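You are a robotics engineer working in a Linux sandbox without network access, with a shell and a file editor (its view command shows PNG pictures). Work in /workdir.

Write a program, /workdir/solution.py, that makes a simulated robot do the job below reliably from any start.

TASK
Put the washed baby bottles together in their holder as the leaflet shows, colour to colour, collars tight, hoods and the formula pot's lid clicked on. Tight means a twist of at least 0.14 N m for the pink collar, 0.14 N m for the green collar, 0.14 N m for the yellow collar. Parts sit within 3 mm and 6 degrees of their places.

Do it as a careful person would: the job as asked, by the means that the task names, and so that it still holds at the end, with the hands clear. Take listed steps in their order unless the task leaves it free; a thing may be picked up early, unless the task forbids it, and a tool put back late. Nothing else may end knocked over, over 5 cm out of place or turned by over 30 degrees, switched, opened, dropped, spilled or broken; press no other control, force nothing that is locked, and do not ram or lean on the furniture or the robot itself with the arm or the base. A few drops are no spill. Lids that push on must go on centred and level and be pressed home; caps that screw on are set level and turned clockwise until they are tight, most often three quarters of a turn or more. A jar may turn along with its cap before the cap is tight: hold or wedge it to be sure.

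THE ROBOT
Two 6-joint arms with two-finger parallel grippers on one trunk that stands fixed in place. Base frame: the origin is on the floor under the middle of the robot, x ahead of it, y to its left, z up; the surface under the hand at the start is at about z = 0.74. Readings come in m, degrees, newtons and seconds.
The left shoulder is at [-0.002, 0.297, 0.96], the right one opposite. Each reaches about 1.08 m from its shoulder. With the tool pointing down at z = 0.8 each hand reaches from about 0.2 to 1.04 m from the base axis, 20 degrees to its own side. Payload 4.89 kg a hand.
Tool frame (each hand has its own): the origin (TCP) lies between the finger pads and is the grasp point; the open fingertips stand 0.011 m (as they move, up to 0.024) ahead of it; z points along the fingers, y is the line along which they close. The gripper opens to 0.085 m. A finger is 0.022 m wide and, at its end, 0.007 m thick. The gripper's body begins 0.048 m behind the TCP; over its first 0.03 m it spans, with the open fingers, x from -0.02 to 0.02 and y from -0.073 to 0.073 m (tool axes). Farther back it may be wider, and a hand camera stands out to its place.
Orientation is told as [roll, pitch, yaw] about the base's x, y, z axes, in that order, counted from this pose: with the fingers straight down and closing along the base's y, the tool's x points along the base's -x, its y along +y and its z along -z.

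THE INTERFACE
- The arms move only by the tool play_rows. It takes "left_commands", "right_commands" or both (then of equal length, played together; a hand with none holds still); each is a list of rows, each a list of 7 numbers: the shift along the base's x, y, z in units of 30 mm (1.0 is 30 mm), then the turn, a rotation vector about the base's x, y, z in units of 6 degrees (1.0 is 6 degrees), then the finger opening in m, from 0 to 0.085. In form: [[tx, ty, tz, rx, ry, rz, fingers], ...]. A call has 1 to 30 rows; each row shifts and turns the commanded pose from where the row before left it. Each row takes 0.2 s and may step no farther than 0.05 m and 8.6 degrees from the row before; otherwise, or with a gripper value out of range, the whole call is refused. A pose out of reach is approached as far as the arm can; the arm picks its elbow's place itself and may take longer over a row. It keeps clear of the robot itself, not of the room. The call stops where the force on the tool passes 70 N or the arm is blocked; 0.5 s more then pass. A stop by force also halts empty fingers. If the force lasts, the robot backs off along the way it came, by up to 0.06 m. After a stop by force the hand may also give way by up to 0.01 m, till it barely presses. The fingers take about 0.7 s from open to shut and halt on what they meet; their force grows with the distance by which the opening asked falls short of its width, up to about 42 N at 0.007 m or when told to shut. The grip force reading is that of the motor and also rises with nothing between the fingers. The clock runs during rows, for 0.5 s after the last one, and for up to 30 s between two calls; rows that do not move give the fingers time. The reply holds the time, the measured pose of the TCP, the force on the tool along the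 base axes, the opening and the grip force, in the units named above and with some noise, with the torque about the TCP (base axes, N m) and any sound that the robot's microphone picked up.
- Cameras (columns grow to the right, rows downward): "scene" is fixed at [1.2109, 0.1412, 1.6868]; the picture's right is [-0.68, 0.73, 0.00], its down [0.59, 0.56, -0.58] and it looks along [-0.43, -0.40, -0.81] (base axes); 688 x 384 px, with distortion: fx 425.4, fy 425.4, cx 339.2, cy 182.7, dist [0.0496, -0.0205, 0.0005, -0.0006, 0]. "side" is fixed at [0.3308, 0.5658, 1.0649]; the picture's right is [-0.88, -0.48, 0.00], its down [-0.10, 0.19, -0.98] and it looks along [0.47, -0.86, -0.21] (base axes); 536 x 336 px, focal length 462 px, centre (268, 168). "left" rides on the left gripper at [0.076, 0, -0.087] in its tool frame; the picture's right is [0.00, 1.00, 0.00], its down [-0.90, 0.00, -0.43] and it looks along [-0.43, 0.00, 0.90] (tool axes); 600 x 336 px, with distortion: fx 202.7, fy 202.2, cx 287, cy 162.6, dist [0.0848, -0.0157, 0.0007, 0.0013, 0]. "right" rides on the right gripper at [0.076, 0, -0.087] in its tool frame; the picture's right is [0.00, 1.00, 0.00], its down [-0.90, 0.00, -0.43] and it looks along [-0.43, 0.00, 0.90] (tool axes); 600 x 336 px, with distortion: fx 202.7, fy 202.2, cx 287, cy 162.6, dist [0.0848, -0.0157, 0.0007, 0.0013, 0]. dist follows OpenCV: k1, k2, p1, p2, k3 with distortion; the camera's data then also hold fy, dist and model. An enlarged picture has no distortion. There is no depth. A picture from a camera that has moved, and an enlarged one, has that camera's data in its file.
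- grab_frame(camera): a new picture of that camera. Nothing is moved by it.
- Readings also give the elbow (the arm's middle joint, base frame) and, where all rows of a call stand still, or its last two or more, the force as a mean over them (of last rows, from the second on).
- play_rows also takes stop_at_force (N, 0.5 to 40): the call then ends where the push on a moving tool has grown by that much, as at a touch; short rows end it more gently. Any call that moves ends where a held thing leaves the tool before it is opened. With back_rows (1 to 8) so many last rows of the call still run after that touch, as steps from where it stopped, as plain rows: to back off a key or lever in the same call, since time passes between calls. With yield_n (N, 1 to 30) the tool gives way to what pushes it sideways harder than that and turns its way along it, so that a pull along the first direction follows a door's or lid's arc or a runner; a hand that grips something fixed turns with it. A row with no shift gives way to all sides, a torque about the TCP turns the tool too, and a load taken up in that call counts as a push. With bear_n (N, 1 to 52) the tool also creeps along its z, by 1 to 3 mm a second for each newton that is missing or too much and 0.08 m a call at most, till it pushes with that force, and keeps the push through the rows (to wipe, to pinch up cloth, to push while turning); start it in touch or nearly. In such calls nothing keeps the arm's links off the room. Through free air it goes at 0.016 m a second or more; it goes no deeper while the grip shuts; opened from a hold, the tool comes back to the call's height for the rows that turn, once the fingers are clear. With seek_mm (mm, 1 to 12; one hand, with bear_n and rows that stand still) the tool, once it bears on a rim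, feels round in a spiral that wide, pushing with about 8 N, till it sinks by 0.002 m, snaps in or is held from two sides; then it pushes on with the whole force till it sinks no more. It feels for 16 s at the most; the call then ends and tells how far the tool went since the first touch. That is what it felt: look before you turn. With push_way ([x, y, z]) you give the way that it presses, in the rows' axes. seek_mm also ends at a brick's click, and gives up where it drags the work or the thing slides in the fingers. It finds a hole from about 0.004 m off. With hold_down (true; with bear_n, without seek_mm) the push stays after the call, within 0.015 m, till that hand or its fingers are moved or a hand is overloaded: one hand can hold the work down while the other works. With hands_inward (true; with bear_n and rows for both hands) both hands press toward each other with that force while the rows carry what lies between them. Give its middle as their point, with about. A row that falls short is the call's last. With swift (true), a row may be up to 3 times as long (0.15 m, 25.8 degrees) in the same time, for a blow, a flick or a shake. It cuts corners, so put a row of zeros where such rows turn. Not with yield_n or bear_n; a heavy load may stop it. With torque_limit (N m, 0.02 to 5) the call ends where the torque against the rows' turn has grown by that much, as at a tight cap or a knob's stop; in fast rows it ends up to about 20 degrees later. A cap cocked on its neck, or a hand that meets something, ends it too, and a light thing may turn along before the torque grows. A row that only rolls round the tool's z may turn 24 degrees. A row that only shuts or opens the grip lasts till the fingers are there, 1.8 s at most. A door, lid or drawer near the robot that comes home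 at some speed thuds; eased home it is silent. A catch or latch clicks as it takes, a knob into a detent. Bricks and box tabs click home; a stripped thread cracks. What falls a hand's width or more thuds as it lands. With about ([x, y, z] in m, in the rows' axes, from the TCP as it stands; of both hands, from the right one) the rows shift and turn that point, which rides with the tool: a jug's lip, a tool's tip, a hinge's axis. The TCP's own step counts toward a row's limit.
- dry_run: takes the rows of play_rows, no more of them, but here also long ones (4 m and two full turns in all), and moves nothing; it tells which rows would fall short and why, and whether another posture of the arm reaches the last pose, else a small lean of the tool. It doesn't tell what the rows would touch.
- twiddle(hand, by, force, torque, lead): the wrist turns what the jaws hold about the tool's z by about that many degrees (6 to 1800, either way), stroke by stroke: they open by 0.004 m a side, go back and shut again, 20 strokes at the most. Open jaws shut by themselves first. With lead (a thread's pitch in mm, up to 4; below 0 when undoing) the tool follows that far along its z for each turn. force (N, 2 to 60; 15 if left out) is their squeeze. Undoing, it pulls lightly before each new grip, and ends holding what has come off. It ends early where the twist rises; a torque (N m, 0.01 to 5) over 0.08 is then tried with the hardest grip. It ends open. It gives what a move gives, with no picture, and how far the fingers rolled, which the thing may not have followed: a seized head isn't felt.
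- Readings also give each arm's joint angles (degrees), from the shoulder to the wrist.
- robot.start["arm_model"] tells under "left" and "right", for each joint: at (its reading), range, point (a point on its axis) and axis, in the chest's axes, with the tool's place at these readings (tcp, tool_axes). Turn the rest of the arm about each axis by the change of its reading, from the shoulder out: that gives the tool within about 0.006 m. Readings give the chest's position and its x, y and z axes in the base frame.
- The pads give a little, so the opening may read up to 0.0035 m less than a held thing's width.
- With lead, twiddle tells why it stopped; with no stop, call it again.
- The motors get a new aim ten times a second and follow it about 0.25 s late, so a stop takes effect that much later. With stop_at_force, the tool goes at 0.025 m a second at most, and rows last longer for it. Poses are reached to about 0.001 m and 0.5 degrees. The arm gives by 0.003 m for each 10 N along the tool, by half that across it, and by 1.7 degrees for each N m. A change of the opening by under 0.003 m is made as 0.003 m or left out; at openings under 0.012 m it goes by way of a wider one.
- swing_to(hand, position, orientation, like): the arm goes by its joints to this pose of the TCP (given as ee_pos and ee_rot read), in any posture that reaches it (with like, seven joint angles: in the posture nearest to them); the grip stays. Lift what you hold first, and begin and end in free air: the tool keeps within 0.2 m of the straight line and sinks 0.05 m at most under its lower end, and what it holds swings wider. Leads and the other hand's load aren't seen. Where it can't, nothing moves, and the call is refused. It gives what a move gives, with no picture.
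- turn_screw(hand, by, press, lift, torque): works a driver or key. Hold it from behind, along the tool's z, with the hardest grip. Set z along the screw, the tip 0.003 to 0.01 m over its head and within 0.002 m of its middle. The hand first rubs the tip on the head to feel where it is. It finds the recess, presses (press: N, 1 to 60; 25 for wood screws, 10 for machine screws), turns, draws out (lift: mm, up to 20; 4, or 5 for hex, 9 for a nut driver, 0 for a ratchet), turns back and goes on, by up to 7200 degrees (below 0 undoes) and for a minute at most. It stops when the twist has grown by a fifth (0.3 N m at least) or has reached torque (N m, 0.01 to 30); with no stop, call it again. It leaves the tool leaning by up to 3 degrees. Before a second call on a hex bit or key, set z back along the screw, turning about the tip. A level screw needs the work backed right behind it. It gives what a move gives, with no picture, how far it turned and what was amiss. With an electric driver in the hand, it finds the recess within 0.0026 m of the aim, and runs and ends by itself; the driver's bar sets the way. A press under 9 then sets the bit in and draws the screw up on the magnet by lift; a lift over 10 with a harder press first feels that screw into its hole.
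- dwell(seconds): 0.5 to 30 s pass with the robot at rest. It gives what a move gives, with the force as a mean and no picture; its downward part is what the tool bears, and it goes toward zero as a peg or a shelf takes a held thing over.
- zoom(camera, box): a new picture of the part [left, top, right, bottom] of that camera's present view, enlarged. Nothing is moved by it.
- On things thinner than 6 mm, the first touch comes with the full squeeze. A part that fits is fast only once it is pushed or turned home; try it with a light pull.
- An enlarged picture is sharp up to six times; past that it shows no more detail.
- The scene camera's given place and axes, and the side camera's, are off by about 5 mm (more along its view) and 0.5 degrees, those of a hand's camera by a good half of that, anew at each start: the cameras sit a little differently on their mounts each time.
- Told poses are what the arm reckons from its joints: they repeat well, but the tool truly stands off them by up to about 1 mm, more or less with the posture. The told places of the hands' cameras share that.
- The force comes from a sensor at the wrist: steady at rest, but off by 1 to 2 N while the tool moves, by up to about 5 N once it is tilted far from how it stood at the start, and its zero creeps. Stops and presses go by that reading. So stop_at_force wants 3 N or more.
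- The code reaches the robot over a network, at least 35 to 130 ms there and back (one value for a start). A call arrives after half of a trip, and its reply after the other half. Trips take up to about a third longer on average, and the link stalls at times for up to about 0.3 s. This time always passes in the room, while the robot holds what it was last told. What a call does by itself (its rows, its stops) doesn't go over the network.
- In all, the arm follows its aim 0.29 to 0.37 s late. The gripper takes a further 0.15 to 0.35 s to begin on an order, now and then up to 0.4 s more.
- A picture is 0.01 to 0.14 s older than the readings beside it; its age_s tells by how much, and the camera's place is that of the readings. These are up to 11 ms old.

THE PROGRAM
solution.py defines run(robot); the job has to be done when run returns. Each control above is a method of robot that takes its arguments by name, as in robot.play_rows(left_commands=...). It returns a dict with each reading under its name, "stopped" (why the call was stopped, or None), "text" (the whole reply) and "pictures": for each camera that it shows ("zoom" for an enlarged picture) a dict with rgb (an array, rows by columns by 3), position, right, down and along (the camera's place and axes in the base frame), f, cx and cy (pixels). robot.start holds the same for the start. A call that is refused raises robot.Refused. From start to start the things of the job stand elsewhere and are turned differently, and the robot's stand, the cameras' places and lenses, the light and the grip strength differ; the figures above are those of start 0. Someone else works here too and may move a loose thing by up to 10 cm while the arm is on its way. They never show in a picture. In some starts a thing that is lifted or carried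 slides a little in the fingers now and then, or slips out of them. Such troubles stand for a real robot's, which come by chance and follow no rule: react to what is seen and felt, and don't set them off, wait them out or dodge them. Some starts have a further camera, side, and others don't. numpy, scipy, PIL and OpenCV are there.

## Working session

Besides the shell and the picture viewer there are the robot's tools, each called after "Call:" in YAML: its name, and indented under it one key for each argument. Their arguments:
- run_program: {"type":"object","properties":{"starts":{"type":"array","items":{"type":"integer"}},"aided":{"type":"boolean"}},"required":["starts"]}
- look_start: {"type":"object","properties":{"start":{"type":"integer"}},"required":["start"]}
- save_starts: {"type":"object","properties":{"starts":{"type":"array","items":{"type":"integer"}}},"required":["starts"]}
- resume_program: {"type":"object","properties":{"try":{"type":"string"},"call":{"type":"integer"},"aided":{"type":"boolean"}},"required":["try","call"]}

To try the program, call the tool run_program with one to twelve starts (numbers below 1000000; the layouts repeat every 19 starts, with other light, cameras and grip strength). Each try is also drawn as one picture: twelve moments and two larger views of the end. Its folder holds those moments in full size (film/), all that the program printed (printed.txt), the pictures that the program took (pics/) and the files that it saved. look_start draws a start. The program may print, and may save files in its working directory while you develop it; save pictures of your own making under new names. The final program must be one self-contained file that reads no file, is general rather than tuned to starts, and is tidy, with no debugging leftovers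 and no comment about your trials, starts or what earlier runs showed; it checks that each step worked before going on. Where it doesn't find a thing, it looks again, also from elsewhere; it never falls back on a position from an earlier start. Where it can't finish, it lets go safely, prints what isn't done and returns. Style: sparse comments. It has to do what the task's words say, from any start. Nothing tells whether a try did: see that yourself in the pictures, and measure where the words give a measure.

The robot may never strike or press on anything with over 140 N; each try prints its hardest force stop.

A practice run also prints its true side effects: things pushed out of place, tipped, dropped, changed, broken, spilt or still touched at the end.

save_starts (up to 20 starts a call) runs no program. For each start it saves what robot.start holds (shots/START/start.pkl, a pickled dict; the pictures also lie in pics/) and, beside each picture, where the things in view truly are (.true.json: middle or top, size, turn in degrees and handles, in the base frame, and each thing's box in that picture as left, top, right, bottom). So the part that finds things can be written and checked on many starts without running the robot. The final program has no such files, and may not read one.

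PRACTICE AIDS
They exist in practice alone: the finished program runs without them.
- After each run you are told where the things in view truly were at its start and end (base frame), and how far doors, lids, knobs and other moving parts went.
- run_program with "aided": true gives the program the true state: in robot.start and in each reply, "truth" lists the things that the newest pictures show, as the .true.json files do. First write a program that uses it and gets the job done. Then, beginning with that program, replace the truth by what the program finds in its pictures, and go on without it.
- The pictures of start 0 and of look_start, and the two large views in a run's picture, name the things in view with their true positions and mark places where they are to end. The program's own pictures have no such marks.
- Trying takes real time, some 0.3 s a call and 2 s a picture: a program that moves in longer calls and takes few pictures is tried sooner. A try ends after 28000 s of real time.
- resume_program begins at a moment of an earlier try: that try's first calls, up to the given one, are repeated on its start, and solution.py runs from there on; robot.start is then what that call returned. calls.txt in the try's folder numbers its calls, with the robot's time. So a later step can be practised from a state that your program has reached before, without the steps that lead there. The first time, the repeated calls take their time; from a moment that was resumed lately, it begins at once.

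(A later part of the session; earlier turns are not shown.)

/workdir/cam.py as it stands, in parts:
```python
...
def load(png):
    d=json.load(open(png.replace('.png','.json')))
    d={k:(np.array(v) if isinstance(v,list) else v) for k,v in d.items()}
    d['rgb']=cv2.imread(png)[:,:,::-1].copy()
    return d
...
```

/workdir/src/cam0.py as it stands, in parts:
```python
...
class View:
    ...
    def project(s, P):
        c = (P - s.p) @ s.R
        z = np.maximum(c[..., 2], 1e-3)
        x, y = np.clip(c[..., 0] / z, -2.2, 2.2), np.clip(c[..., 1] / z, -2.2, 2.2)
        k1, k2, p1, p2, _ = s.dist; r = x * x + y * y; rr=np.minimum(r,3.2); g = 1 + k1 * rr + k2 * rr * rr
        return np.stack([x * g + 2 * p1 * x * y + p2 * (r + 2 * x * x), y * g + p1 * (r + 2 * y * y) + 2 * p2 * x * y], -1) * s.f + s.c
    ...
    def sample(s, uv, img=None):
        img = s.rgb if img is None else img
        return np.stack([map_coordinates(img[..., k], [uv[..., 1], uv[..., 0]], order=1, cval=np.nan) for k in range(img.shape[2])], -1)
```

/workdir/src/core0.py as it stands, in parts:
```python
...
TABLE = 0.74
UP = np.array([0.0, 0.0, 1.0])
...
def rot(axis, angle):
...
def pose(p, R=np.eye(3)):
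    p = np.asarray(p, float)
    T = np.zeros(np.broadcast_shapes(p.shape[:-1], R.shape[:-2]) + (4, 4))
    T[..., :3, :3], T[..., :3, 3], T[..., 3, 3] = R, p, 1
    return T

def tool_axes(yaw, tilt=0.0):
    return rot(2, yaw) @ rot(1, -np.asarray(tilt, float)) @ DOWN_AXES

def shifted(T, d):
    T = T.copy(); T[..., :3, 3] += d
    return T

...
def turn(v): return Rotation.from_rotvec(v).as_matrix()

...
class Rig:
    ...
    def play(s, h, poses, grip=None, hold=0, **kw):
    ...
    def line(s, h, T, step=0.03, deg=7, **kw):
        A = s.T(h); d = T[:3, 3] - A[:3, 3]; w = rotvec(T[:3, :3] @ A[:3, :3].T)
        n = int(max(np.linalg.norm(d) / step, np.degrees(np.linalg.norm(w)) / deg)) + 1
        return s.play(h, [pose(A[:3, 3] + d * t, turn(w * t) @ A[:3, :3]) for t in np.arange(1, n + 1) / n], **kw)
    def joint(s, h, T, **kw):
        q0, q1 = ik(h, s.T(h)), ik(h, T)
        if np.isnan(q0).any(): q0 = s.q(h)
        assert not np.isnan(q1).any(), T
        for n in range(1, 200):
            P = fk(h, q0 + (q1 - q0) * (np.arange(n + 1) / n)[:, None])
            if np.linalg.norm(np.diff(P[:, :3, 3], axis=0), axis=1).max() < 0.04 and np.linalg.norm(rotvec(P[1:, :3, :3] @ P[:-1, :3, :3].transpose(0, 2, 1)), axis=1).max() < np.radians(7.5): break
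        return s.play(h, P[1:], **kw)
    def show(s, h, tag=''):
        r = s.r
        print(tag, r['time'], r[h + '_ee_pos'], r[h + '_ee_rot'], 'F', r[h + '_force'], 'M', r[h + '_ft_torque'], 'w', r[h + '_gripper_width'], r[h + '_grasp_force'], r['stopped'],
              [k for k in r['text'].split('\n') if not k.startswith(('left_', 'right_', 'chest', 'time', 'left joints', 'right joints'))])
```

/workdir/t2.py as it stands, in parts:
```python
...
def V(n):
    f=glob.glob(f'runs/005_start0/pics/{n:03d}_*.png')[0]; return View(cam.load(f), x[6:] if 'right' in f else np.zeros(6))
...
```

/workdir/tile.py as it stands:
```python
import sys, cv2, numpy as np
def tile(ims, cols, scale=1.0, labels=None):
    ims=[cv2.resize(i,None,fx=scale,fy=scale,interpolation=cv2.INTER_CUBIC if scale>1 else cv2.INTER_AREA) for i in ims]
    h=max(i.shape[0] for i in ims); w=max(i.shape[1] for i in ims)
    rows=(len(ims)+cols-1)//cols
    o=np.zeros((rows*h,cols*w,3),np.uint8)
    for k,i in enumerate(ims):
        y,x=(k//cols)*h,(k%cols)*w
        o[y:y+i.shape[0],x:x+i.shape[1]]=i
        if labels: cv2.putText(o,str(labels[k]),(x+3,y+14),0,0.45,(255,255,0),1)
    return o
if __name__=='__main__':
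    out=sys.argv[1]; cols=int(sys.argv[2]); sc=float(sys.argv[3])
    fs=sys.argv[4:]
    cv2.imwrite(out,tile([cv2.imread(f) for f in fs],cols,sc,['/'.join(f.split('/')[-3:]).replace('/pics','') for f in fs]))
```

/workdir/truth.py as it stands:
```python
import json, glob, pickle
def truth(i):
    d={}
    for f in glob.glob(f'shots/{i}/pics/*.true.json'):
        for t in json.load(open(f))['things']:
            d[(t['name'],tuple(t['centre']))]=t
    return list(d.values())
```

View /workdir/v/a.png

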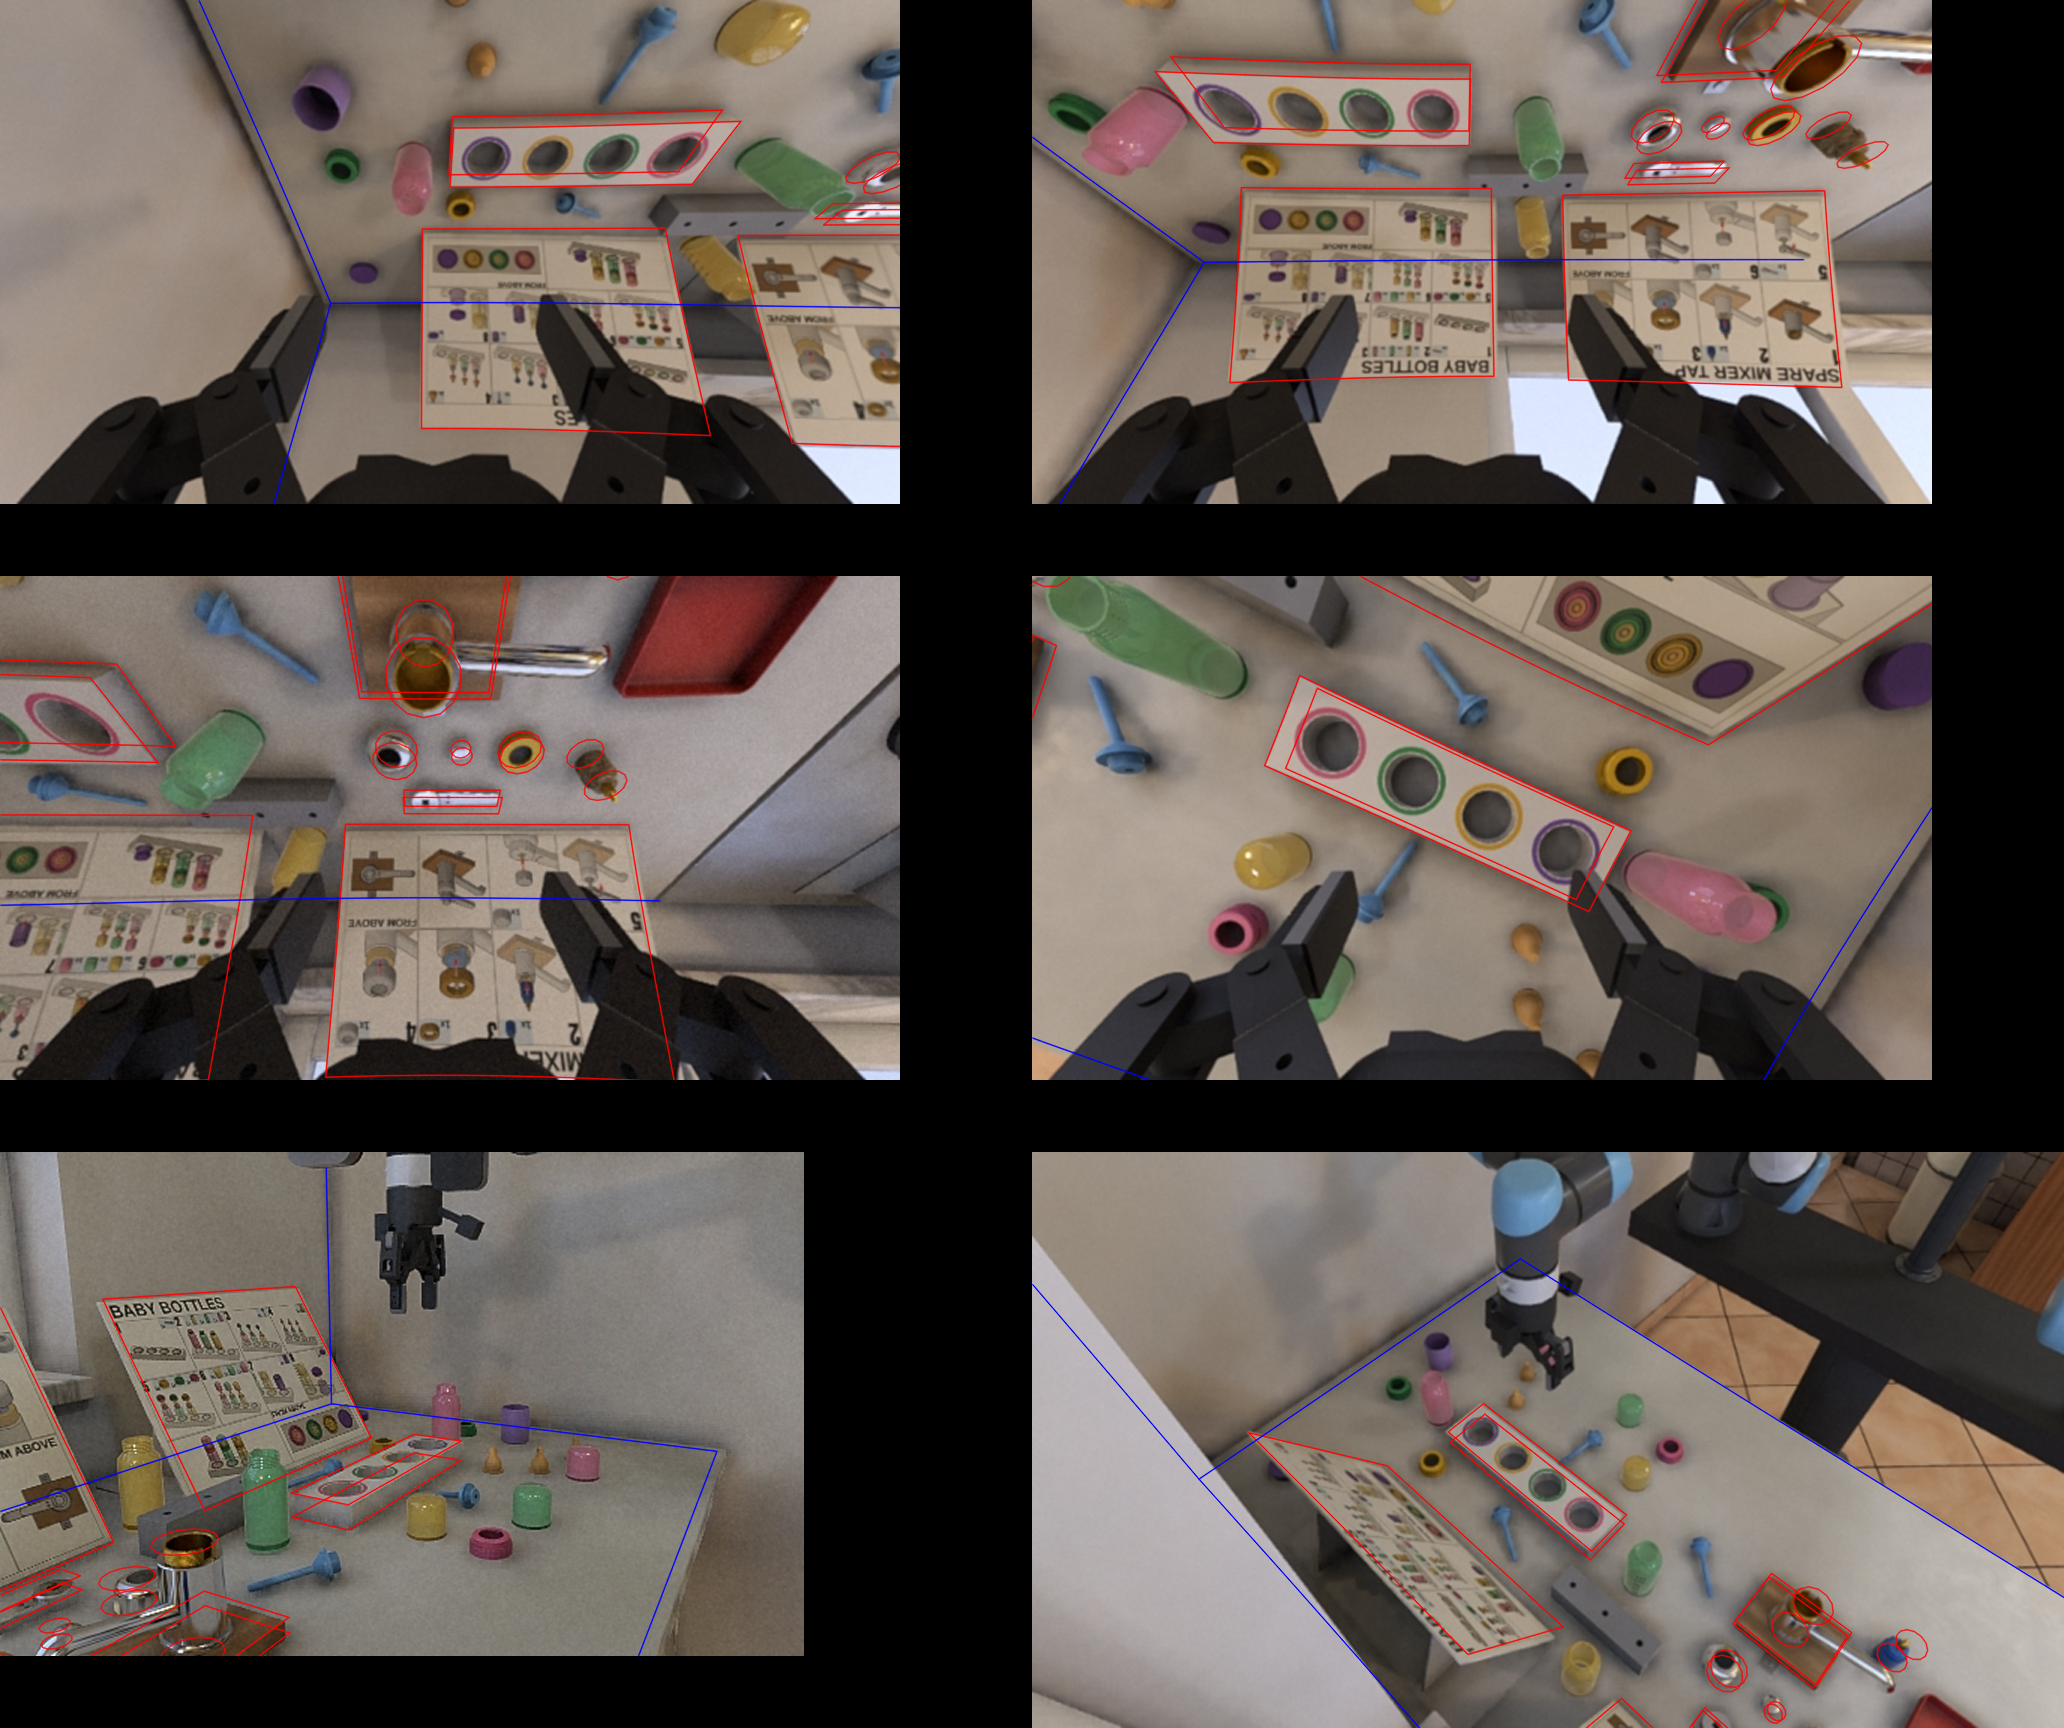

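```bash
cd /workdir; cat > t4.py <<'EOF'
exec(open('src/core0.py').read()); exec(open('src/cam0.py').read())
import pickle, json, collections
from truth import truth
S=collections.defaultdict(list); W=[]
for i in range(19):
    s=pickle.load(open(f'shots/{i}/start.pkl','rb'))
    for c in ('left','right','scene','side'):
        v=View(s['pictures'][c]); 
        g=np.stack(np.meshgrid(np.linspace(0.45,0.8,20),np.linspace(-0.5,0.3,30),[0.74]),-1).reshape(-1,3)
        col=v.sample(v.project(g)); col=col[np.isfinite(col[:,0])&(col.sum(1)>150)]; w=np.median(col,0); W.append(np.r_[w/w.mean(),w.mean()])
        for t in json.load(open(f'shots/{i}/pics/000_{c}.true.json'))['things']:
            b=t['box']; u=v.project(np.array(t['centre']))
            p=v.rgb[max(b[1],0):b[3],max(b[0],0):b[2]].reshape(-1,3)/w
            if len(p)<60: continue
            a=p[:,0]-p[:,1]; bb=(p[:,0]+p[:,1])/2-p[:,2]
            a,bb=a*0.866,bb
            ch=np.hypot(a,bb)/(p.mean(1)+0.1)
            k=ch>np.percentile(ch,88 if t['name']=='vent tube' else 65)
            h=np.degrees(np.arctan2(np.median(bb[k]),np.median(a[k])))
            S[t['name']].append((h,np.median(ch[k]),np.median(p[k].mean(1))))
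print('wb',np.percentile(W,[0,50,100],axis=0).round(2))
for k in sorted(S):
    a=np.array(S[k]); a[:,0]=(a[:,0]+45)%360-45
    print(f'{k:20s}',len(a),'hue',np.percentile(a[:,0],[5,15,50,85,95]).round(),'sat',np.percentile(a[:,1],[5,50,95]).round(2),'val',np.percentile(a[:,2],[5,50,95]).round(2))
EOF
python3 t4.py
```

```text
Traceback (most recent call last):
  File "/workdir/t4.py", line 12, in <module>
    b=t['box']; u=v.project(np.array(t['centre']))
      ~^^^^^^^
KeyError: 'box'
```

```bash
cd /workdir; sed -i "s/            b=t\['box'\];/            if 'box' not in t: continue\n            b=t['box'];/" t4.py; python3 t4.py
```

```text
wb [[  0.93   0.97   0.85  95.33]
 [  1.05   1.     0.96 133.36]
 [  1.13   1.05   1.08 178.95]]
formula pot          69 hue [278. 282. 286. 290. 291.] sat [0.36 0.44 0.52] val [0.24 0.38 0.94]
green baby bottle    75 hue [160. 164. 171. 188. 193.] sat [0.27 0.32 0.39] val [0.63 0.79 1.14]
green collar         72 hue [161. 164. 169. 172. 174.] sat [0.47 0.54 0.62] val [0.29 0.41 0.58]
green hood           74 hue [165. 171. 176. 185. 189.] sat [0.25 0.31 0.37] val [0.73 0.89 1.05]
pink baby bottle     73 hue [-29. -21.  -5.   7.  14.] sat [0.25 0.3  0.36] val [0.75 0.94 1.19]
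pink collar          66 hue [ 0.  4.  7. 10. 12.] sat [0.46 0.52 0.59] val [0.41 0.54 0.77]
pink hood            69 hue [-25. -15.  -1.   6.  11.] sat [0.25 0.29 0.34] val [0.71 0.95 1.14]
teat                 208 hue [62. 64. 65. 67. 68.] sat [0.4  0.5  0.59] val [0.55 0.69 0.93]
vent tube            205 hue [241. 242. 243. 245. 246.] sat [0.45 0.55 0.62] val [0.48 0.72 0.95]
yellow baby bottle   75 hue [75. 76. 79. 83. 85.] sat [0.37 0.46 0.56] val [0.7  0.88 1.18]
yellow collar        72 hue [73. 74. 75. 77. 78.] sat [0.76 0.87 0.97] val [0.4  0.5  0.66]
yellow hood          71 hue [75. 77. 80. 81. 82.] sat [0.42 0.46 0.54] val [0.74 0.9  1.08]
```

```bash
cd /workdir; cat > src/fit0.py <<'EOF'
PROFILES = {
    'bottle': [(0.0225, 0), (0.025, 0.0025), (0.025, 0.084), (0.0235, 0.089), (0.0172, 0.097), (0.0172, 0.11)],
    'tube': [(0.003, 0), (0.004, 0.002), (0.004, 0.066), (0.0135, 0.078), (0.0135, 0.08), (0.017, 0.08), (0.017, 0.083), (0.0108, 0.083), (0.0108, 0.092), (0.0098, 0.093)],
    'teat': [(0.0165, 0), (0.0165, 0.003), (0.013, 0.003), (0.013, 0.011), (0.0118, 0.017), (0.009, 0.0215), (0.0055, 0.026), (0.005, 0.029), (0.0056, 0.033), (0.0036, 0.038)],
    'collar': [(0.023, 0), (0.023, 0.012), (0.0208, 0.012), (0.0208, 0.019), (0.02, 0.02)],
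    'hood': [(0.0235, 0), (0.0235, 0.037), (0.0222, 0.042), (0.018, 0.046)],
    'pot': [(0.023, 0), (0.025, 0.002), (0.025, 0.062)],
    'lid': [(0.027, 0), (0.027, 0.012), (0.026, 0.013)],
}
HUES = {'pink': -3, 'amber': 65, 'yellow': 78, 'green': 172, 'blue': 243, 'purple': 286}
CHROMA = np.array([[0.866, -0.866, 0], [0.5, 0.5, -1]], np.float32)

def circles(shape, n=24):
    a = np.linspace(0, 2 * np.pi, n, endpoint=False)
    r, z = np.array(PROFILES[shape]).T[:, :, None]
    return np.stack([r * np.cos(a), r * np.sin(a), z + 0 * a], -1)

def paint(mask, view, shape, T, scale=1.0, n=24):
    uv = (view.project(circles(shape, n) @ T[:3, :3].T + T[:3, 3]) * scale * 8).astype(np.int32)
    for a, b in zip(uv[:-1], uv[1:]):
        cv2.fillConvexPoly(mask, cv2.convexHull(np.r_[a, b]), 1, shift=3)
    return mask

def outline(view, shape, T):
    """Points of the part's outer silhouette and their outward normals, in the part's frame."""
    eye = (view.p - T[:3, 3]) @ T[:3, :3]
    prof = np.array(PROFILES[shape]); prof = np.r_[[[0, 0]], prof, [[0, prof[-1, 1]]]]
    step = np.diff(prof, axis=0)
    normal = np.c_[step[:, 1], -step[:, 0]] / np.linalg.norm(step, axis=1)[:, None]
    rho, bearing = np.hypot(eye[0], eye[1]), np.arctan2(eye[1], eye[0])
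    with np.errstate(divide='ignore', invalid='ignore'):
        facing = (prof[:-1, 0] * normal[:, 0] - normal[:, 1] * (eye[2] - prof[:-1, 1])) / (normal[:, 0] * rho + 1e-12)
    half = np.arccos(np.clip(facing, -1, 1))
    X, N = [], []
    for k in range(len(step)):
        if abs(facing[k]) < 1:
            n = int(np.linalg.norm(step[k]) / 0.0015) + 1
            r, z = (prof[k] + step[k] * ((np.arange(n) + 0.5) / n)[:, None]).T
            for a in (bearing - half[k], bearing + half[k]):
                X.append(np.c_[r * np.cos(a), r * np.sin(a), z])
                N.append(np.tile([normal[k, 0] * np.cos(a), normal[k, 0] * np.sin(a), normal[k, 1]], (n, 1)))
        if k and step[k - 1, 0] * step[k, 1] > step[k - 1, 1] * step[k, 0]:
            r, z = prof[k]
            a = np.linspace(-np.pi, np.pi, int(r * 4000), endpoint=False)
            a = a[(np.abs(a) < half[k]) != (np.abs(a) < half[k - 1])] + bearing
            P = np.c_[r * np.cos(a), r * np.sin(a), z + 0 * a]
            n = np.cross(np.c_[-np.sin(a), np.cos(a), 0 * a], P - eye)
            mean = normal[k] + normal[k - 1]
            n *= np.sign((n[:, 0] * np.cos(a) + n[:, 1] * np.sin(a)) * mean[0] + n[:, 2] * mean[1])[:, None]
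            X.append(P); N.append(n / np.linalg.norm(n, axis=1)[:, None])
    X, N = np.concatenate(X), np.concatenate(N)
    mask = paint(np.zeros(view.rgb.shape[:2], np.uint8), view, shape, T)
    gap = max(0.0012, 1.8 * np.linalg.norm(eye) / view.f[0])
    uv = np.round(view.project((X + gap * N) @ T[:3, :3].T + T[:3, 3])).astype(int)
    ok = ((uv >= 0) & (uv < mask.shape[::-1])).all(1)
    ok[ok] = mask[uv[ok, 1], uv[ok, 0]] == 0
    return X[ok], N[ok]

def edges(view, shape, colour, T, reach):
    X, N = outline(view, shape, T)
    if not len(X): return X, X, X, 0
    N = N @ T[:3, :3].T; P = X @ T[:3, :3].T + T[:3, 3]
    px = np.linalg.norm(P - view.p, axis=1).mean() / view.f[0]
    dt = max(0.6 * px, 0.0002); w = 3
    t = np.arange(-int(reach / dt) - w - 2, int(reach / dt) + w + 3) * dt
    col = view.sample(view.project(P[:, None] + N[:, None] * t[:, None])) / view.white
    h = np.radians(HUES[colour]); c = col @ CHROMA.T
    along, across = c @ [np.cos(h), np.sin(h)], c @ [-np.sin(h), np.cos(h)]
    sig = np.nan_to_num(np.maximum(along, 0))
    drop = (sig[:, :-2] - sig[:, 2:])[:, w - 1:len(t) - w - 1]
    tt = t[w:-w]
    i = np.arange(len(X))
    j = np.argmax(drop * np.exp(-0.5 * (tt / reach) ** 2), 1)
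    lo, hi = j, j + 2 * w
    inside, outside = sig[i, lo], sig[i, hi]
    ok = (inside > 0.1) & (outside < 0.45 * inside) & (np.abs(across[i, lo]) < 0.6 * inside) & np.isfinite(col[i, hi, 0])
    win = sig[i[:, None], lo[:, None] + np.arange(2 * w + 1)]
    frac = np.clip((win - outside[:, None]) / np.maximum(inside - outside, 1e-3)[:, None], 0.25, 0.75) * 2 - 0.5
    at = t[lo] + (frac.sum(1) - 0.5) * dt
    return X[ok], N[ok], (P + N * at[:, None])[ok], len(X)

def fit(views, shape, colour, place, x, sigma, reaches=(0.006, 0.004, 0.002, 0.0012)):
    x0 = np.array(x, float); x = np.r_[x0, 0]
    for reach in reaches:
        found = [edges(v, shape, colour, place(x[:-1]), reach) for v in views]
        X, N, E = (np.concatenate([f[k] for f in found]) for k in range(3))
        if len(X) < 12: return x0, 0, None
        def res(x):
            T = place(x[:-1])
            return np.r_[(((X @ T[:3, :3].T + T[:3, 3] - E) * N).sum(1) + x[-1]) / (reach / 4), (x[:-1] - x0) / sigma, x[-1] / 0.00005]
        r = least_squares(res, x, loss='cauchy', x_scale=np.r_[sigma, 0.001]); x = r.x
    e = r.fun[:len(X)] * reach / 4
    return x[:-1], (np.abs(e) < 0.0006).sum() / sum(f[3] for f in found), (X, e, x[-1])

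def upright(x): return pose([x[0], x[1], TABLE])
def lying_tube(x):
    R = rot(2, x[2]) @ rot(1, x[3])
    return pose(np.array([x[0], x[1], TABLE + x[4]]) - R[:, 2] * 0.0815, R)
EOF
cat > dv.py <<'EOF'
import numpy as np, cv2
def overlay(v, shape, T, outline, size=260, pad=0.25):
    X,N=outline(v,shape,T); uv=v.project(X@T[:3,:3].T+T[:3,3])
    if not len(uv): return np.zeros((size,size,3),np.uint8)
    c=(uv.min(0)+uv.max(0))/2; s=size/((uv.max(0)-uv.min(0)).max()*(1+pad)+4)
    M=np.array([[s,0,size/2-s*c[0]],[0,s,size/2-s*c[1]]])
    im=cv2.warpAffine(v.rgb[:,:,::-1].astype(np.uint8),M,(size,size),flags=cv2.INTER_CUBIC)
    for p in uv@M[:,:2].T+M[:,2]: cv2.circle(im,(int(round(p[0])),int(round(p[1]))),0,(255,255,255),-1)
    return im
EOF
cat > t5.py <<'EOF'
from t2 import *
exec(open('src/fit0.py').read())
from dv import overlay; from tile import tile
from truth import truth
def white(v):
    p=v.rgb.reshape(-1,3); p=p[p.sum(1)>200]; w=np.median(p,0)
    for _ in range(3):
        n=p/w; k=np.linalg.norm(n@CHROMA.T,axis=1)<0.12*n.mean(1); w=np.median(p[k],0)
    v.white=w; return v
VS=[white(V(n)) for n in (4,8,12,17,21,25,30,34)]
ims=[]
for t in truth(0)+[{'name':'purple lid','centre':[1.067,-0.576]}]:
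    n=t['name']; shape=n.split()[-1]; col={'vent':'blue','teat':'amber','formula':'purple'}.get(n.split()[0],n.split()[0])
    if shape=='tube':
        best=max((fit(VS,shape,col,lying_tube,[t['centre'][0]+0.035*np.cos(a),t['centre'][1]+0.035*np.sin(a),a,1.4,0.017],np.array([.01,.01,.3,.05,.002])) for a in np.arange(0,6.2,0.3)),key=lambda r:r[1]); x,q,d=best; T=lying_tube(x)
        print(n,x,T[:3,3]+T[:3,2]*0.0465-t['centre'],round(q,2),d[2])
    else:
        x,q,d=fit(VS,shape,col,upright,t['centre'][:2],np.array([.01,.01])); T=upright(x)
        print(n,x,(x-t['centre'][:2])*1000,round(q,2),round(d[2]*1000,2),round(np.std(d[1])*1000,2))
    t['T']=T
    if n in('green baby bottle','pink collar','formula pot','green hood','purple lid') or t['centre'][0] in (0.738,0.703):
        for f in sorted(glob.glob('runs/004_start0/pics/01[0-5]_zoom.png')):
            w=white(View(cam.load(f))); 
            u=w.project(T[:3,3]+T[:3,2]*0.02)
            if (u>[100,40]).all() and (u<[450,400 if shape=='bottle' else 290]).all():
                pl=lambda y:shifted(T,w.R[:,0]*y[0]+w.R[:,1]*y[1])
                y,q,d=fit([w],shape,col,pl,[0,0],np.array([.01,.01]),(0.01,0.006,0.004,0.002,0.001))
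                ims.append(overlay(w,shape,pl(y),outline,400)); break
cv2.imwrite('v/a.png',tile(ims,3))
EOF
python3 t5.py
```

```text
pink baby bottle [ 0.821 -0.471] [0.467 0.436] 0.88 -0.36 0.4
vent tube [0.717 0.033 3.986 1.396 0.017] [0.002 0.001 0.   ] 0.54 -0.00037317180700563446
teat [ 0.704 -0.39 ] [0.577 1.252] 0.86 0.01 0.42
green baby bottle [ 0.826 -0.006] [ 1.598 -0.244] 0.71 -0.47 0.59
vent tube [ 0.894 -0.236  4.197  1.402  0.018] [0.002 0.002 0.001] 0.72 -0.0001580485063416394
teat [ 0.64  -0.421] [1.096 1.001] 0.8 0.04 0.53
yellow baby bottle [0.997 0.021] [2.013 0.5  ] 0.44 -1.03 1.07
vent tube [ 0.673 -0.224  2.964  1.396  0.017] [0.002 0.001 0.   ] 0.82 -0.00011854289797098575
teat [ 0.609 -0.509] [1.03  1.626] 0.49 -0.03 1.24
formula pot [ 0.733 -0.568] [0.705 1.238] 0.76 -0.52 0.39
pink collar [ 0.597 -0.113] [2.144 0.635] 0.75 0.23 0.82
pink hood [ 0.575 -0.424] [1.04  1.097] 0.77 -0.15 0.22
green collar [ 0.834 -0.573] [0.744 1.07 ] 0.47 0.01 1.3
green hood [ 0.584 -0.216] [0.869 0.479] 0.56 -0.19 0.35
yellow collar [ 0.903 -0.398] [1.308 0.501] 0.7 0.12 0.7
yellow hood [ 0.683 -0.124] [2.179 0.586] 0.84 -0.18 0.5
purple lid [ 1.078 -0.582] [11.46  -6.101] 0.36 -0.65 0.77
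```

View /workdir/v/a.png

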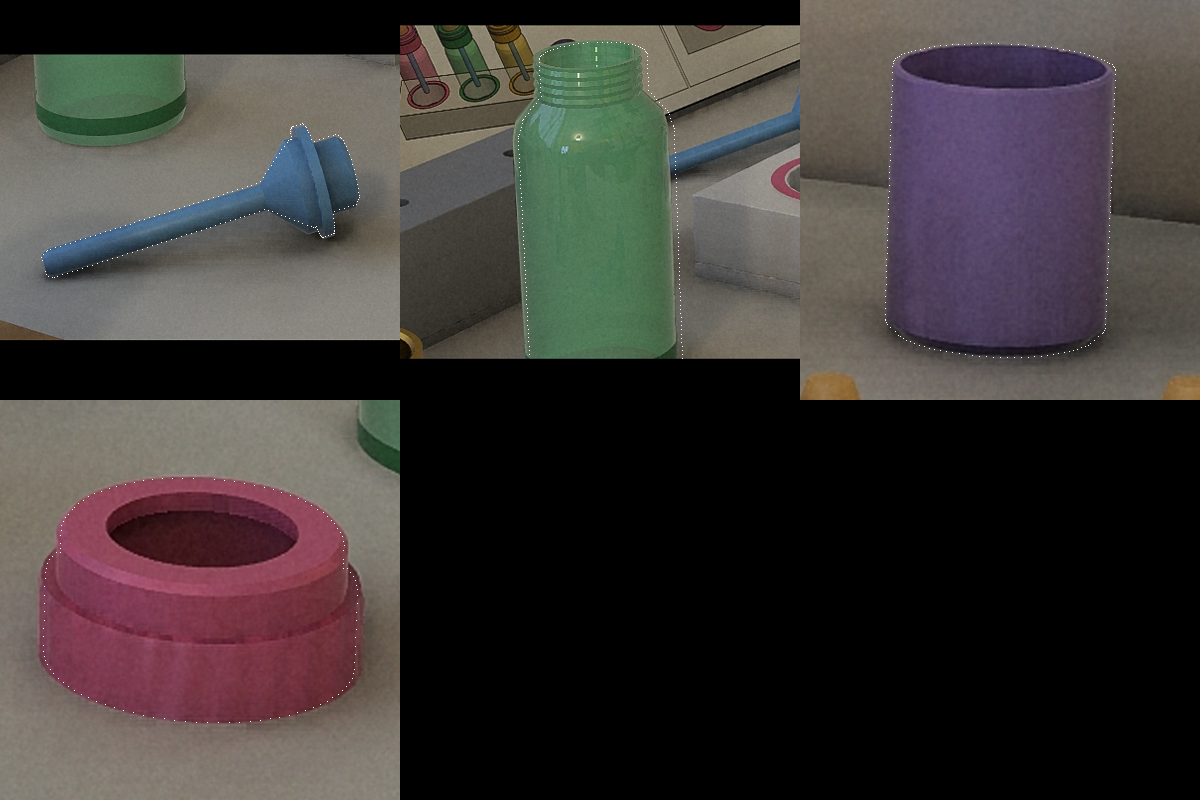

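```bash
cd /workdir; cat > ec.py <<'EOF'
D=np.radians; h='right'
WELL=np.array([0.8084,-0.1343])
def tip(w): return 0.011+np.sqrt(0.0575**2-(w/2-0.0055)**2)-0.044
def at(xy,z,yaw=0,tilt=0): return pose([xy[0],xy[1],TABLE+z],tool_axes(D(yaw),D(tilt)))
def sidezoom(robot,P,half=45):
    v=View(robot.grab_frame(camera='side')['pictures']['side']) if not hasattr(sidezoom,'v') else sidezoom.v
    sidezoom.v=v
    u=v.project(np.array(P)); robot.zoom(camera='side',box=[int(u[0]-half),int(u[1]-half*0.63),int(u[0]+half),int(u[1]+half*0.63)])
def handzoom(robot): robot.zoom(camera=h,box=[140,90,440,290])
def pick(g,G,w0,w1,tag,up=0.2):
    g.joint(h,shifted(G,UP*up),grip=w0); g.line(h,shifted(G,-G[:3,2]*0.04)); handzoom(g.robot); g.line(h,G,step=0.012,hold=1)
    g.play(h,[],grip=w1,hold=1); g.show(h,tag+' grip'); g.line(h,shifted(G,UP*up),hold=2); g.show(h,tag+' lifted'); handzoom(g.robot)
EOF
cat > e2.py <<'EOF'
def run(robot):
    g = Rig(robot); S=[*WELL,0.86]
    g.joint('left', pose([0.4, 0.35, 1.1], tool_axes(0)))
    pick(g,at([0.8215,-0.4706],0.075,90),0.075,0.0,'bottle')
    g.line(h,at(WELL,0.2,90)); g.line(h,at(WELL,0.12,90),hold=2); g.show(h,'above')
    g.line(h,at(WELL,0.072,90),step=0.004,stop_at_force=5); g.show(h,'in')
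    g.play(h,[],grip=0.07,hold=1); g.line(h,at(WELL,0.2,90)); handzoom(robot); sidezoom(robot,S)
    O=lying_tube([0.673,-0.224,2.964,1.396,0.017]); F=O[:3,3]+O[:3,2]*0.0815
    R=tool_axes(2.964-np.pi,D(35)); G=pose(F-R[:,2]*0.016,R)
    pick(g,G,0.055,0.0,'tube')
    R=tool_axes(D(-140),D(-45)); P=pose(np.r_[WELL,TABLE+0.004+0.11+0.0015]-R[:,2]*0.016,R)
    g.joint(h,shifted(P,UP*0.1),hold=2); g.show(h,'over'); sidezoom(robot,[*WELL,0.9],60); handzoom(robot)
    g.line(h,shifted(P,UP*0.02),step=0.01); g.show(h,'partly')
    g.line(h,shifted(P,UP*0.008),step=0.003,stop_at_force=4); g.show(h,'touch'); sidezoom(robot,S)
    g.play(h,[],grip=0.05,hold=1); g.show(h,'open'); g.line(h,shifted(P,UP*0.08)); sidezoom(robot,S)
    pick(g,at([0.640,-0.421],0.029,0),0.05,0.0,'teat')
    g.joint(h,at(WELL,0.2,60)); g.line(h,at(WELL,0.165,60),hold=2); handzoom(robot)
    g.line(h,at(WELL,0.14,60),step=0.003,stop_at_force=4); g.show(h,'teat on'); sidezoom(robot,S)
    g.play(h,[],grip=0.05,hold=1); g.line(h,at(WELL,0.22,60)); sidezoom(robot,S); handzoom(robot)
    pick(g,at([0.597,-0.1134],0.024,0),0.07,0.0,'collar')
    g.joint(h,at(WELL,0.22,90)); g.line(h,at(WELL,0.15,90),step=0.01,hold=2); handzoom(robot)
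    g.line(h,at(WELL,0.12,90),step=0.003,stop_at_force=4); g.show(h,'collar on'); sidezoom(robot,S)
EOF
cat src/core0.py src/cam0.py src/fit0.py ec.py e2.py > solution.py
```

```text
(no output)
```

Call:
run_program:
  starts: [0]

```text
start 0: the program ran to its end; ended at 92 s after 60 calls; force stops 0; side effects: feed pink collar is still touched; picture: runs/006_start0/film.png
truly, at the start (base frame, m): pink baby bottle middle [0.821, -0.471, 0.795], turned 53.0 degrees; vent tube middle [0.738, 0.057, 0.751], turned -42.0 degrees; teat middle [0.703, -0.391, 0.759], turned 116.0 degrees; green baby bottle middle [0.824, -0.006, 0.795], turned 106.0 degrees; vent tube middle [0.909, -0.208, 0.751], turned -29.0 degrees; teat middle [0.639, -0.422, 0.759], turned 172.0 degrees; yellow baby bottle middle [0.995, 0.02, 0.795], turned 24.0 degrees; vent tube middle [0.705, -0.231, 0.751], turned -100.0 degrees; teat middle [0.608, -0.511, 0.759], turned -98.0 degrees; formula pot middle [0.732, -0.569, 0.771], turned 77.0 degrees; pink collar middle [0.595, -0.114, 0.75], turned -67.0 degrees; pink hood middle [0.574, -0.425, 0.763], turned -14.0 degrees; green collar middle [0.833, -0.574, 0.75], turned -80.0 degrees; green hood middle [0.583, -0.216, 0.763], turned 56.0 degrees; yellow collar middle [0.902, -0.399, 0.75], turned 63.0 degrees; yellow hood middle [0.681, -0.125, 0.763], turned -5.0 degrees
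truly, at the end (base frame, m): pink baby bottle middle [0.81, -0.111, 0.797], turned 35.0 degrees; vent tube middle [0.738, 0.057, 0.751], turned -42.0 degrees; teat middle [0.703, -0.391, 0.759], turned 116.0 degrees; green baby bottle middle [0.824, -0.006, 0.795], turned 106.0 degrees; vent tube middle [0.909, -0.208, 0.751], turned -29.0 degrees; teat middle [0.747, -0.18, 0.75], turned -124.0 degrees; yellow baby bottle middle [0.995, 0.02, 0.795], turned 24.0 degrees; vent tube middle [0.804, -0.068, 0.751], turned 145.0 degrees; teat middle [0.608, -0.511, 0.759], turned -98.0 degrees; formula pot middle [0.732, -0.569, 0.771], turned 77.0 degrees; pink collar middle [0.809, -0.135, 0.846], turned 23.0 degrees; pink hood middle [0.574, -0.425, 0.763], turned -14.0 degrees; green collar middle [0.833, -0.574, 0.75], turned -80.0 degrees; green hood middle [0.583, -0.216, 0.763], turned 56.0 degrees; yellow collar middle [0.902, -0.399, 0.75], turned 63.0 degrees; yellow hood middle [0.681, -0.125, 0.763], turned -5.0 degrees
bottle grip 12.2 [0.8213, -0.4702, 0.8155] [0.0, -0.1, 89.7] F [0.1, -0.2, 0.1] M [0.04, 0.0, -0.01] w 0.05 41.6 None []
bottle lifted 14.7 [0.8214, -0.4712, 1.0144] [0.2, 0.3, 90.2] F [0.1, 0.4, 0.1] M [-0.05, 0.03, 0.01] w 0.05 41.1 None []
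above 19.5 [0.8078, -0.1347, 0.8601] [0.0, 0.3, 90.2] F [0.2, -0.5, -0.5] M [0.09, 0.03, 0.02] w 0.05 42.0 None []
in 21.5 [0.8079, -0.1342, 0.8432] [0.0, 0.3, 90.2] F [0.6, 0.2, 0.3] M [0.02, 0.08, 0.01] w 0.05 41.5 stopped in row 7 (right hand): the force on the tool changed by as much as was asked; the commanded pose now lies on the row's line, as far along as the tool got ["stopped in row 7 (right hand): the force on the tool changed by as much as was asked; the commanded pose now lies on the row's line, as far along as the tool got"]
tube grip 34.3 [0.6641, -0.2219, 0.7693] [-0.3, -34.9, -10.3] F [-0.9, -0.3, -0.5] M [-0.02, -0.17, 0.09] w 0.0315 40.6 None []
tube lifted 36.8 [0.664, -0.223, 0.9704] [0.2, -34.7, -10.0] F [-1.4, -0.6, -0.8] M [0.03, -0.23, 0.12] w 0.0315 41.0 None []
over 42.0 [0.8001, -0.142, 0.9674] [-0.2, 45.0, -140.1] F [-1.1, -0.3, -0.8] M [0.04, -0.17, 0.02] w 0.0315 40.1 None []
partly 44.7 [0.7995, -0.1413, 0.8855] [-0.2, 44.8, -140.0] F [-1.6, -0.3, -0.8] M [0.05, -0.25, 0.01] w 0.0 19.7 stopped in row 9 (right hand): the held thing left the tool; the commanded pose is now the measured one ['heard: thud', 'stopped in row 9 (right hand): the held thing left the tool; the commanded pose is now the measured one']
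touch 46.2 [0.7996, -0.142, 0.8752] [-0.1, 44.8, -140.0] F [-1.0, -0.5, -0.2] M [0.0, -0.2, -0.01] w 0.0 33.9 None []
open 47.8 [0.7998, -0.1414, 0.8746] [-0.2, 44.8, -140.0] F [-1.3, -0.5, -0.9] M [0.06, -0.2, 0.03] w 0.0496 0.1 None []
teat grip 59.5 [0.6399, -0.4203, 0.7688] [-0.2, -0.1, -0.2] F [-0.3, -0.4, 0.1] M [0.05, -0.05, 0.02] w 0.0176 41.5 None []
teat lifted 62.0 [0.6399, -0.4216, 0.9689] [0.1, 0.0, 0.3] F [-0.5, -0.4, -0.5] M [0.06, -0.06, 0.0] w 0.0176 41.6 None []
teat on 69.0 [0.8091, -0.1344, 0.8809] [0.1, 0.1, 60.3] F [-0.1, -0.2, 0.9] M [0.05, 0.0, 0.0] w 0.0176 41.7 None []
collar grip 80.2 [0.5967, -0.1138, 0.764] [-0.3, 0.2, 0.1] F [0.5, -0.2, 0.7] M [0.02, 0.06, 0.01] w 0.0477 41.6 None []
collar lifted 82.7 [0.5967, -0.1133, 0.9644] [-0.2, -0.1, 0.1] F [0.6, -0.4, -0.2] M [0.05, 0.07, 0.01] w 0.0477 42.0 None []
collar on 91.6 [0.809, -0.1345, 0.8596] [-0.1, 0.3, 90.1] F [-0.1, 0.0, 0.4] M [-0.02, 0.0, 0.02] w 0.0477 41.7 None []
```

```bash
cd /workdir; python3 tile.py v/a.png 4 0.7 $(ls runs/006_start0/pics/*zoom.png)
```

```text
(no output)
```

View /workdir/v/a.png

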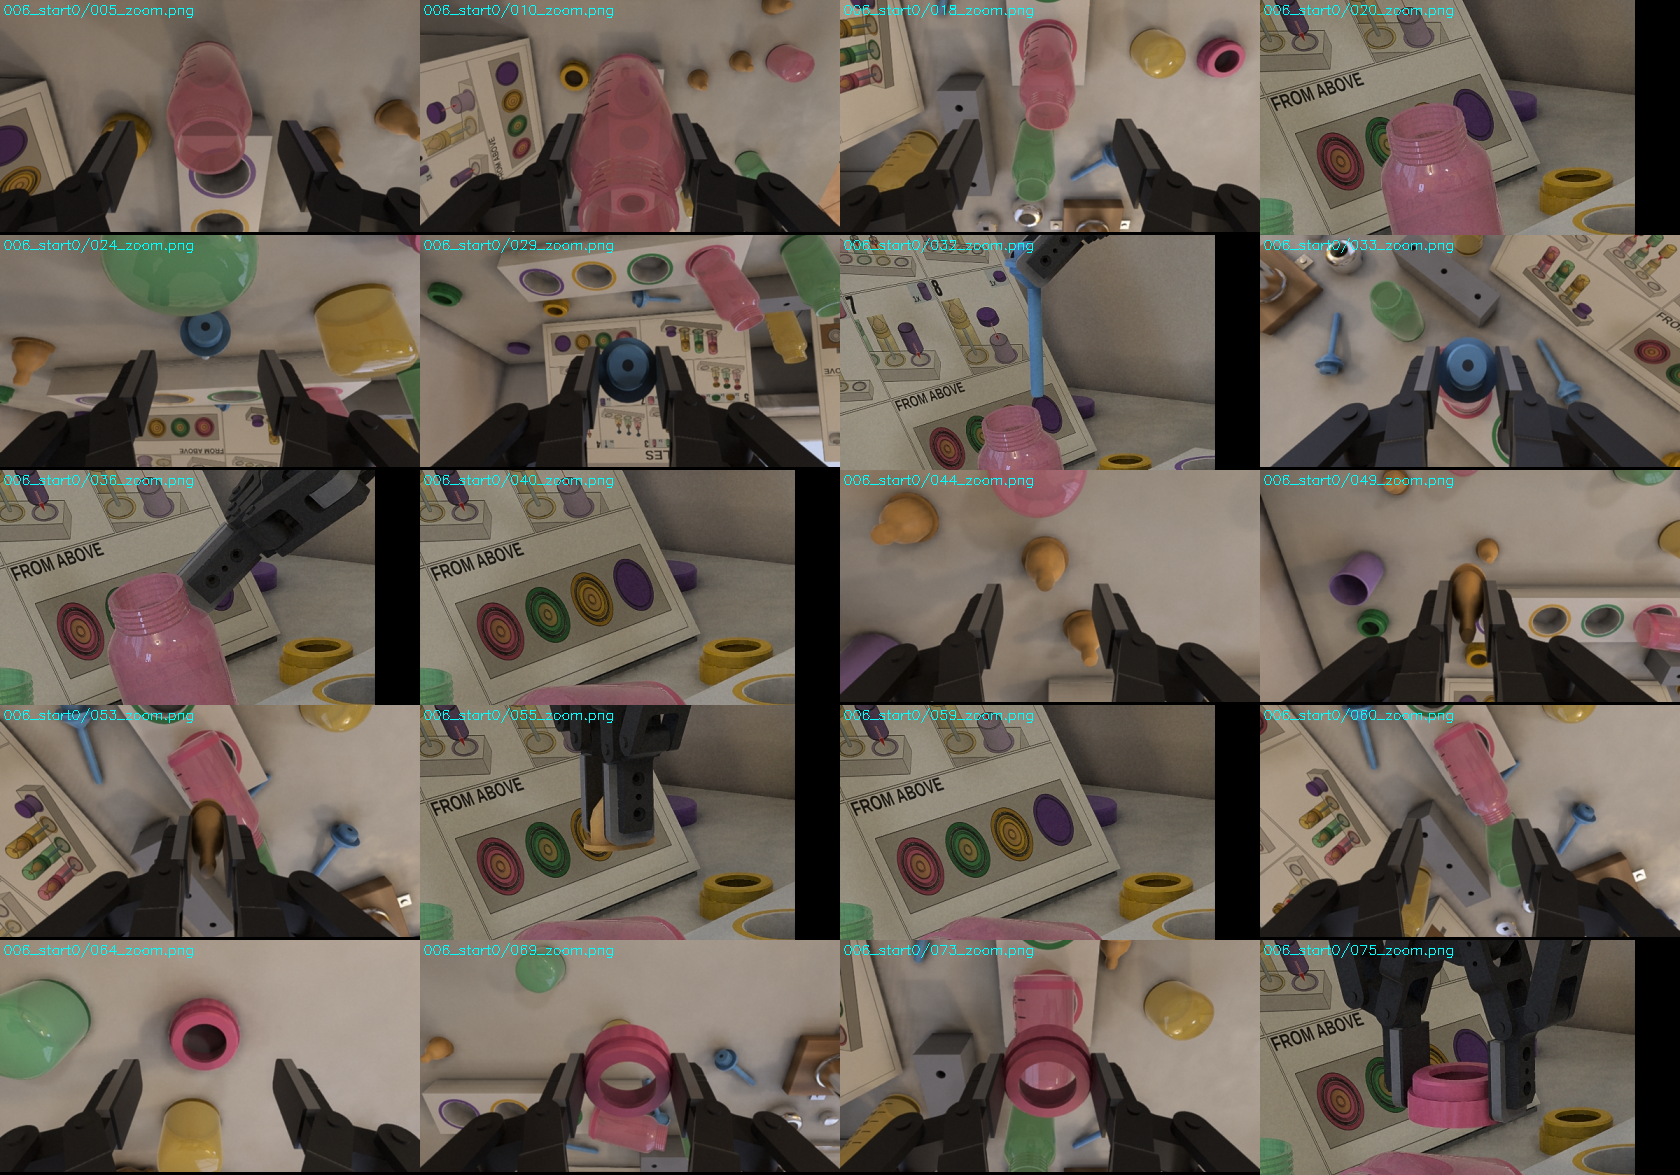

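```bash
cd /workdir; cat >> dv.py <<'EOF'
EOF
cat > t6.py <<'EOF'
from t2 import *
exec(open('src/fit0.py').read())
from dv import overlay; from tile import tile
def white(v):
    p=v.rgb.reshape(-1,3); p=p[p.sum(1)>200]; w=np.median(p,0)
    for _ in range(4):
        n=p/w; k=np.linalg.norm(n@CHROMA.T,axis=1)<0.15*n.mean(1); w=np.median(p[k],0)
    v.white=w; return v
W0=white(V(4)).white
def Z(run,n):
    v=View(cam.load(glob.glob(f'runs/{run}*/pics/{n:03d}_*.png')[0]),x[6:]); v.white=W0; return v
if __name__=='__main__':
    np.set_printoptions(precision=4)
    ims=[]
    for n,shape,col,p in ((5,'bottle','pink',[0.8215,-0.4706]),(44,'teat','amber',[0.64,-0.421]),(64,'collar','pink',[0.597,-0.1134])):
        v=Z('006',n); y,q,d=fit([v],shape,col,upright,p,np.array([.01,.01])); print(shape,y,q,d[2]); ims.append(overlay(v,shape,upright(y),outline,350))
    for n,shape,col,p in ((10,'bottle','pink',[0.8214,-0.4712,1.0144-0.0755]),(69,'collar','pink',[0.5967,-0.1133,0.9644-0.024])):
        v=Z('006',n); pl=lambda y:pose(np.array(p)+y[:3],turn([y[3],y[4],0]))
        y,q,d=fit([v],shape,col,pl,np.zeros(5),np.array([.01,.01,.01,.1,.1])); print(shape,y,q,d[2]); ims.append(overlay(v,shape,pl(y),outline,350))
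    v=Z('006',53)
    v=V(8); a=np.radians(np.arange(200,340,10))+np.pi/2*3; rs=np.arange(0.022,0.034,0.0005)
    c=x[:3]+[0,-0.04,0]
    for a0 in (180,0,90):
        a=np.radians(np.arange(a0-20,a0+20,5)); d=np.c_[np.cos(a),np.sin(a),0*a]
        print(a0,v.sample(v.project(c+d[:,None]*rs[None,:,None])).mean(0)[:,2].round())
    cv2.imwrite('v/a.png',tile(ims,5))
EOF
python3 t6.py
```

```text
bottle [ 0.8215 -0.4705] 0.8602620087336245 -8.010940718020833e-05
teat [ 0.64   -0.4212] 0.9789473684210527 0.0001882523952646104
collar [ 0.596 -0.113] 0.9761904761904762 0.00043970391600402556
bottle [ 0.0004  0.0011 -0.0024 -0.0074  0.0013] 0.8309178743961353 0.0006627542797277031
collar [-0.0026  0.0011  0.0016 -0.0159  0.0359] 0.512 1.459865753836479e-06
180 [ 57.  56.  54.  52.  51.  52.  55.  59.  65.  71.  74.  70.  64.  58.  53.  51.  51.  57.  65.  77.  91. 105. 118. 127. 134.]
0 [ 77.  78.  80.  83.  86.  91.  94.  96.  93.  86.  78.  70.  64.  60.  57.  59.  64.  72.  80.  91. 102. 113. 120. 127. 132.]
90 [ 46.  47.  48.  50.  56.  65.  75.  85.  94.  95.  86.  75.  65.  57.  51.  51.  55.  63.  74.  87. 102. 116. 128. 135. 140.]
```

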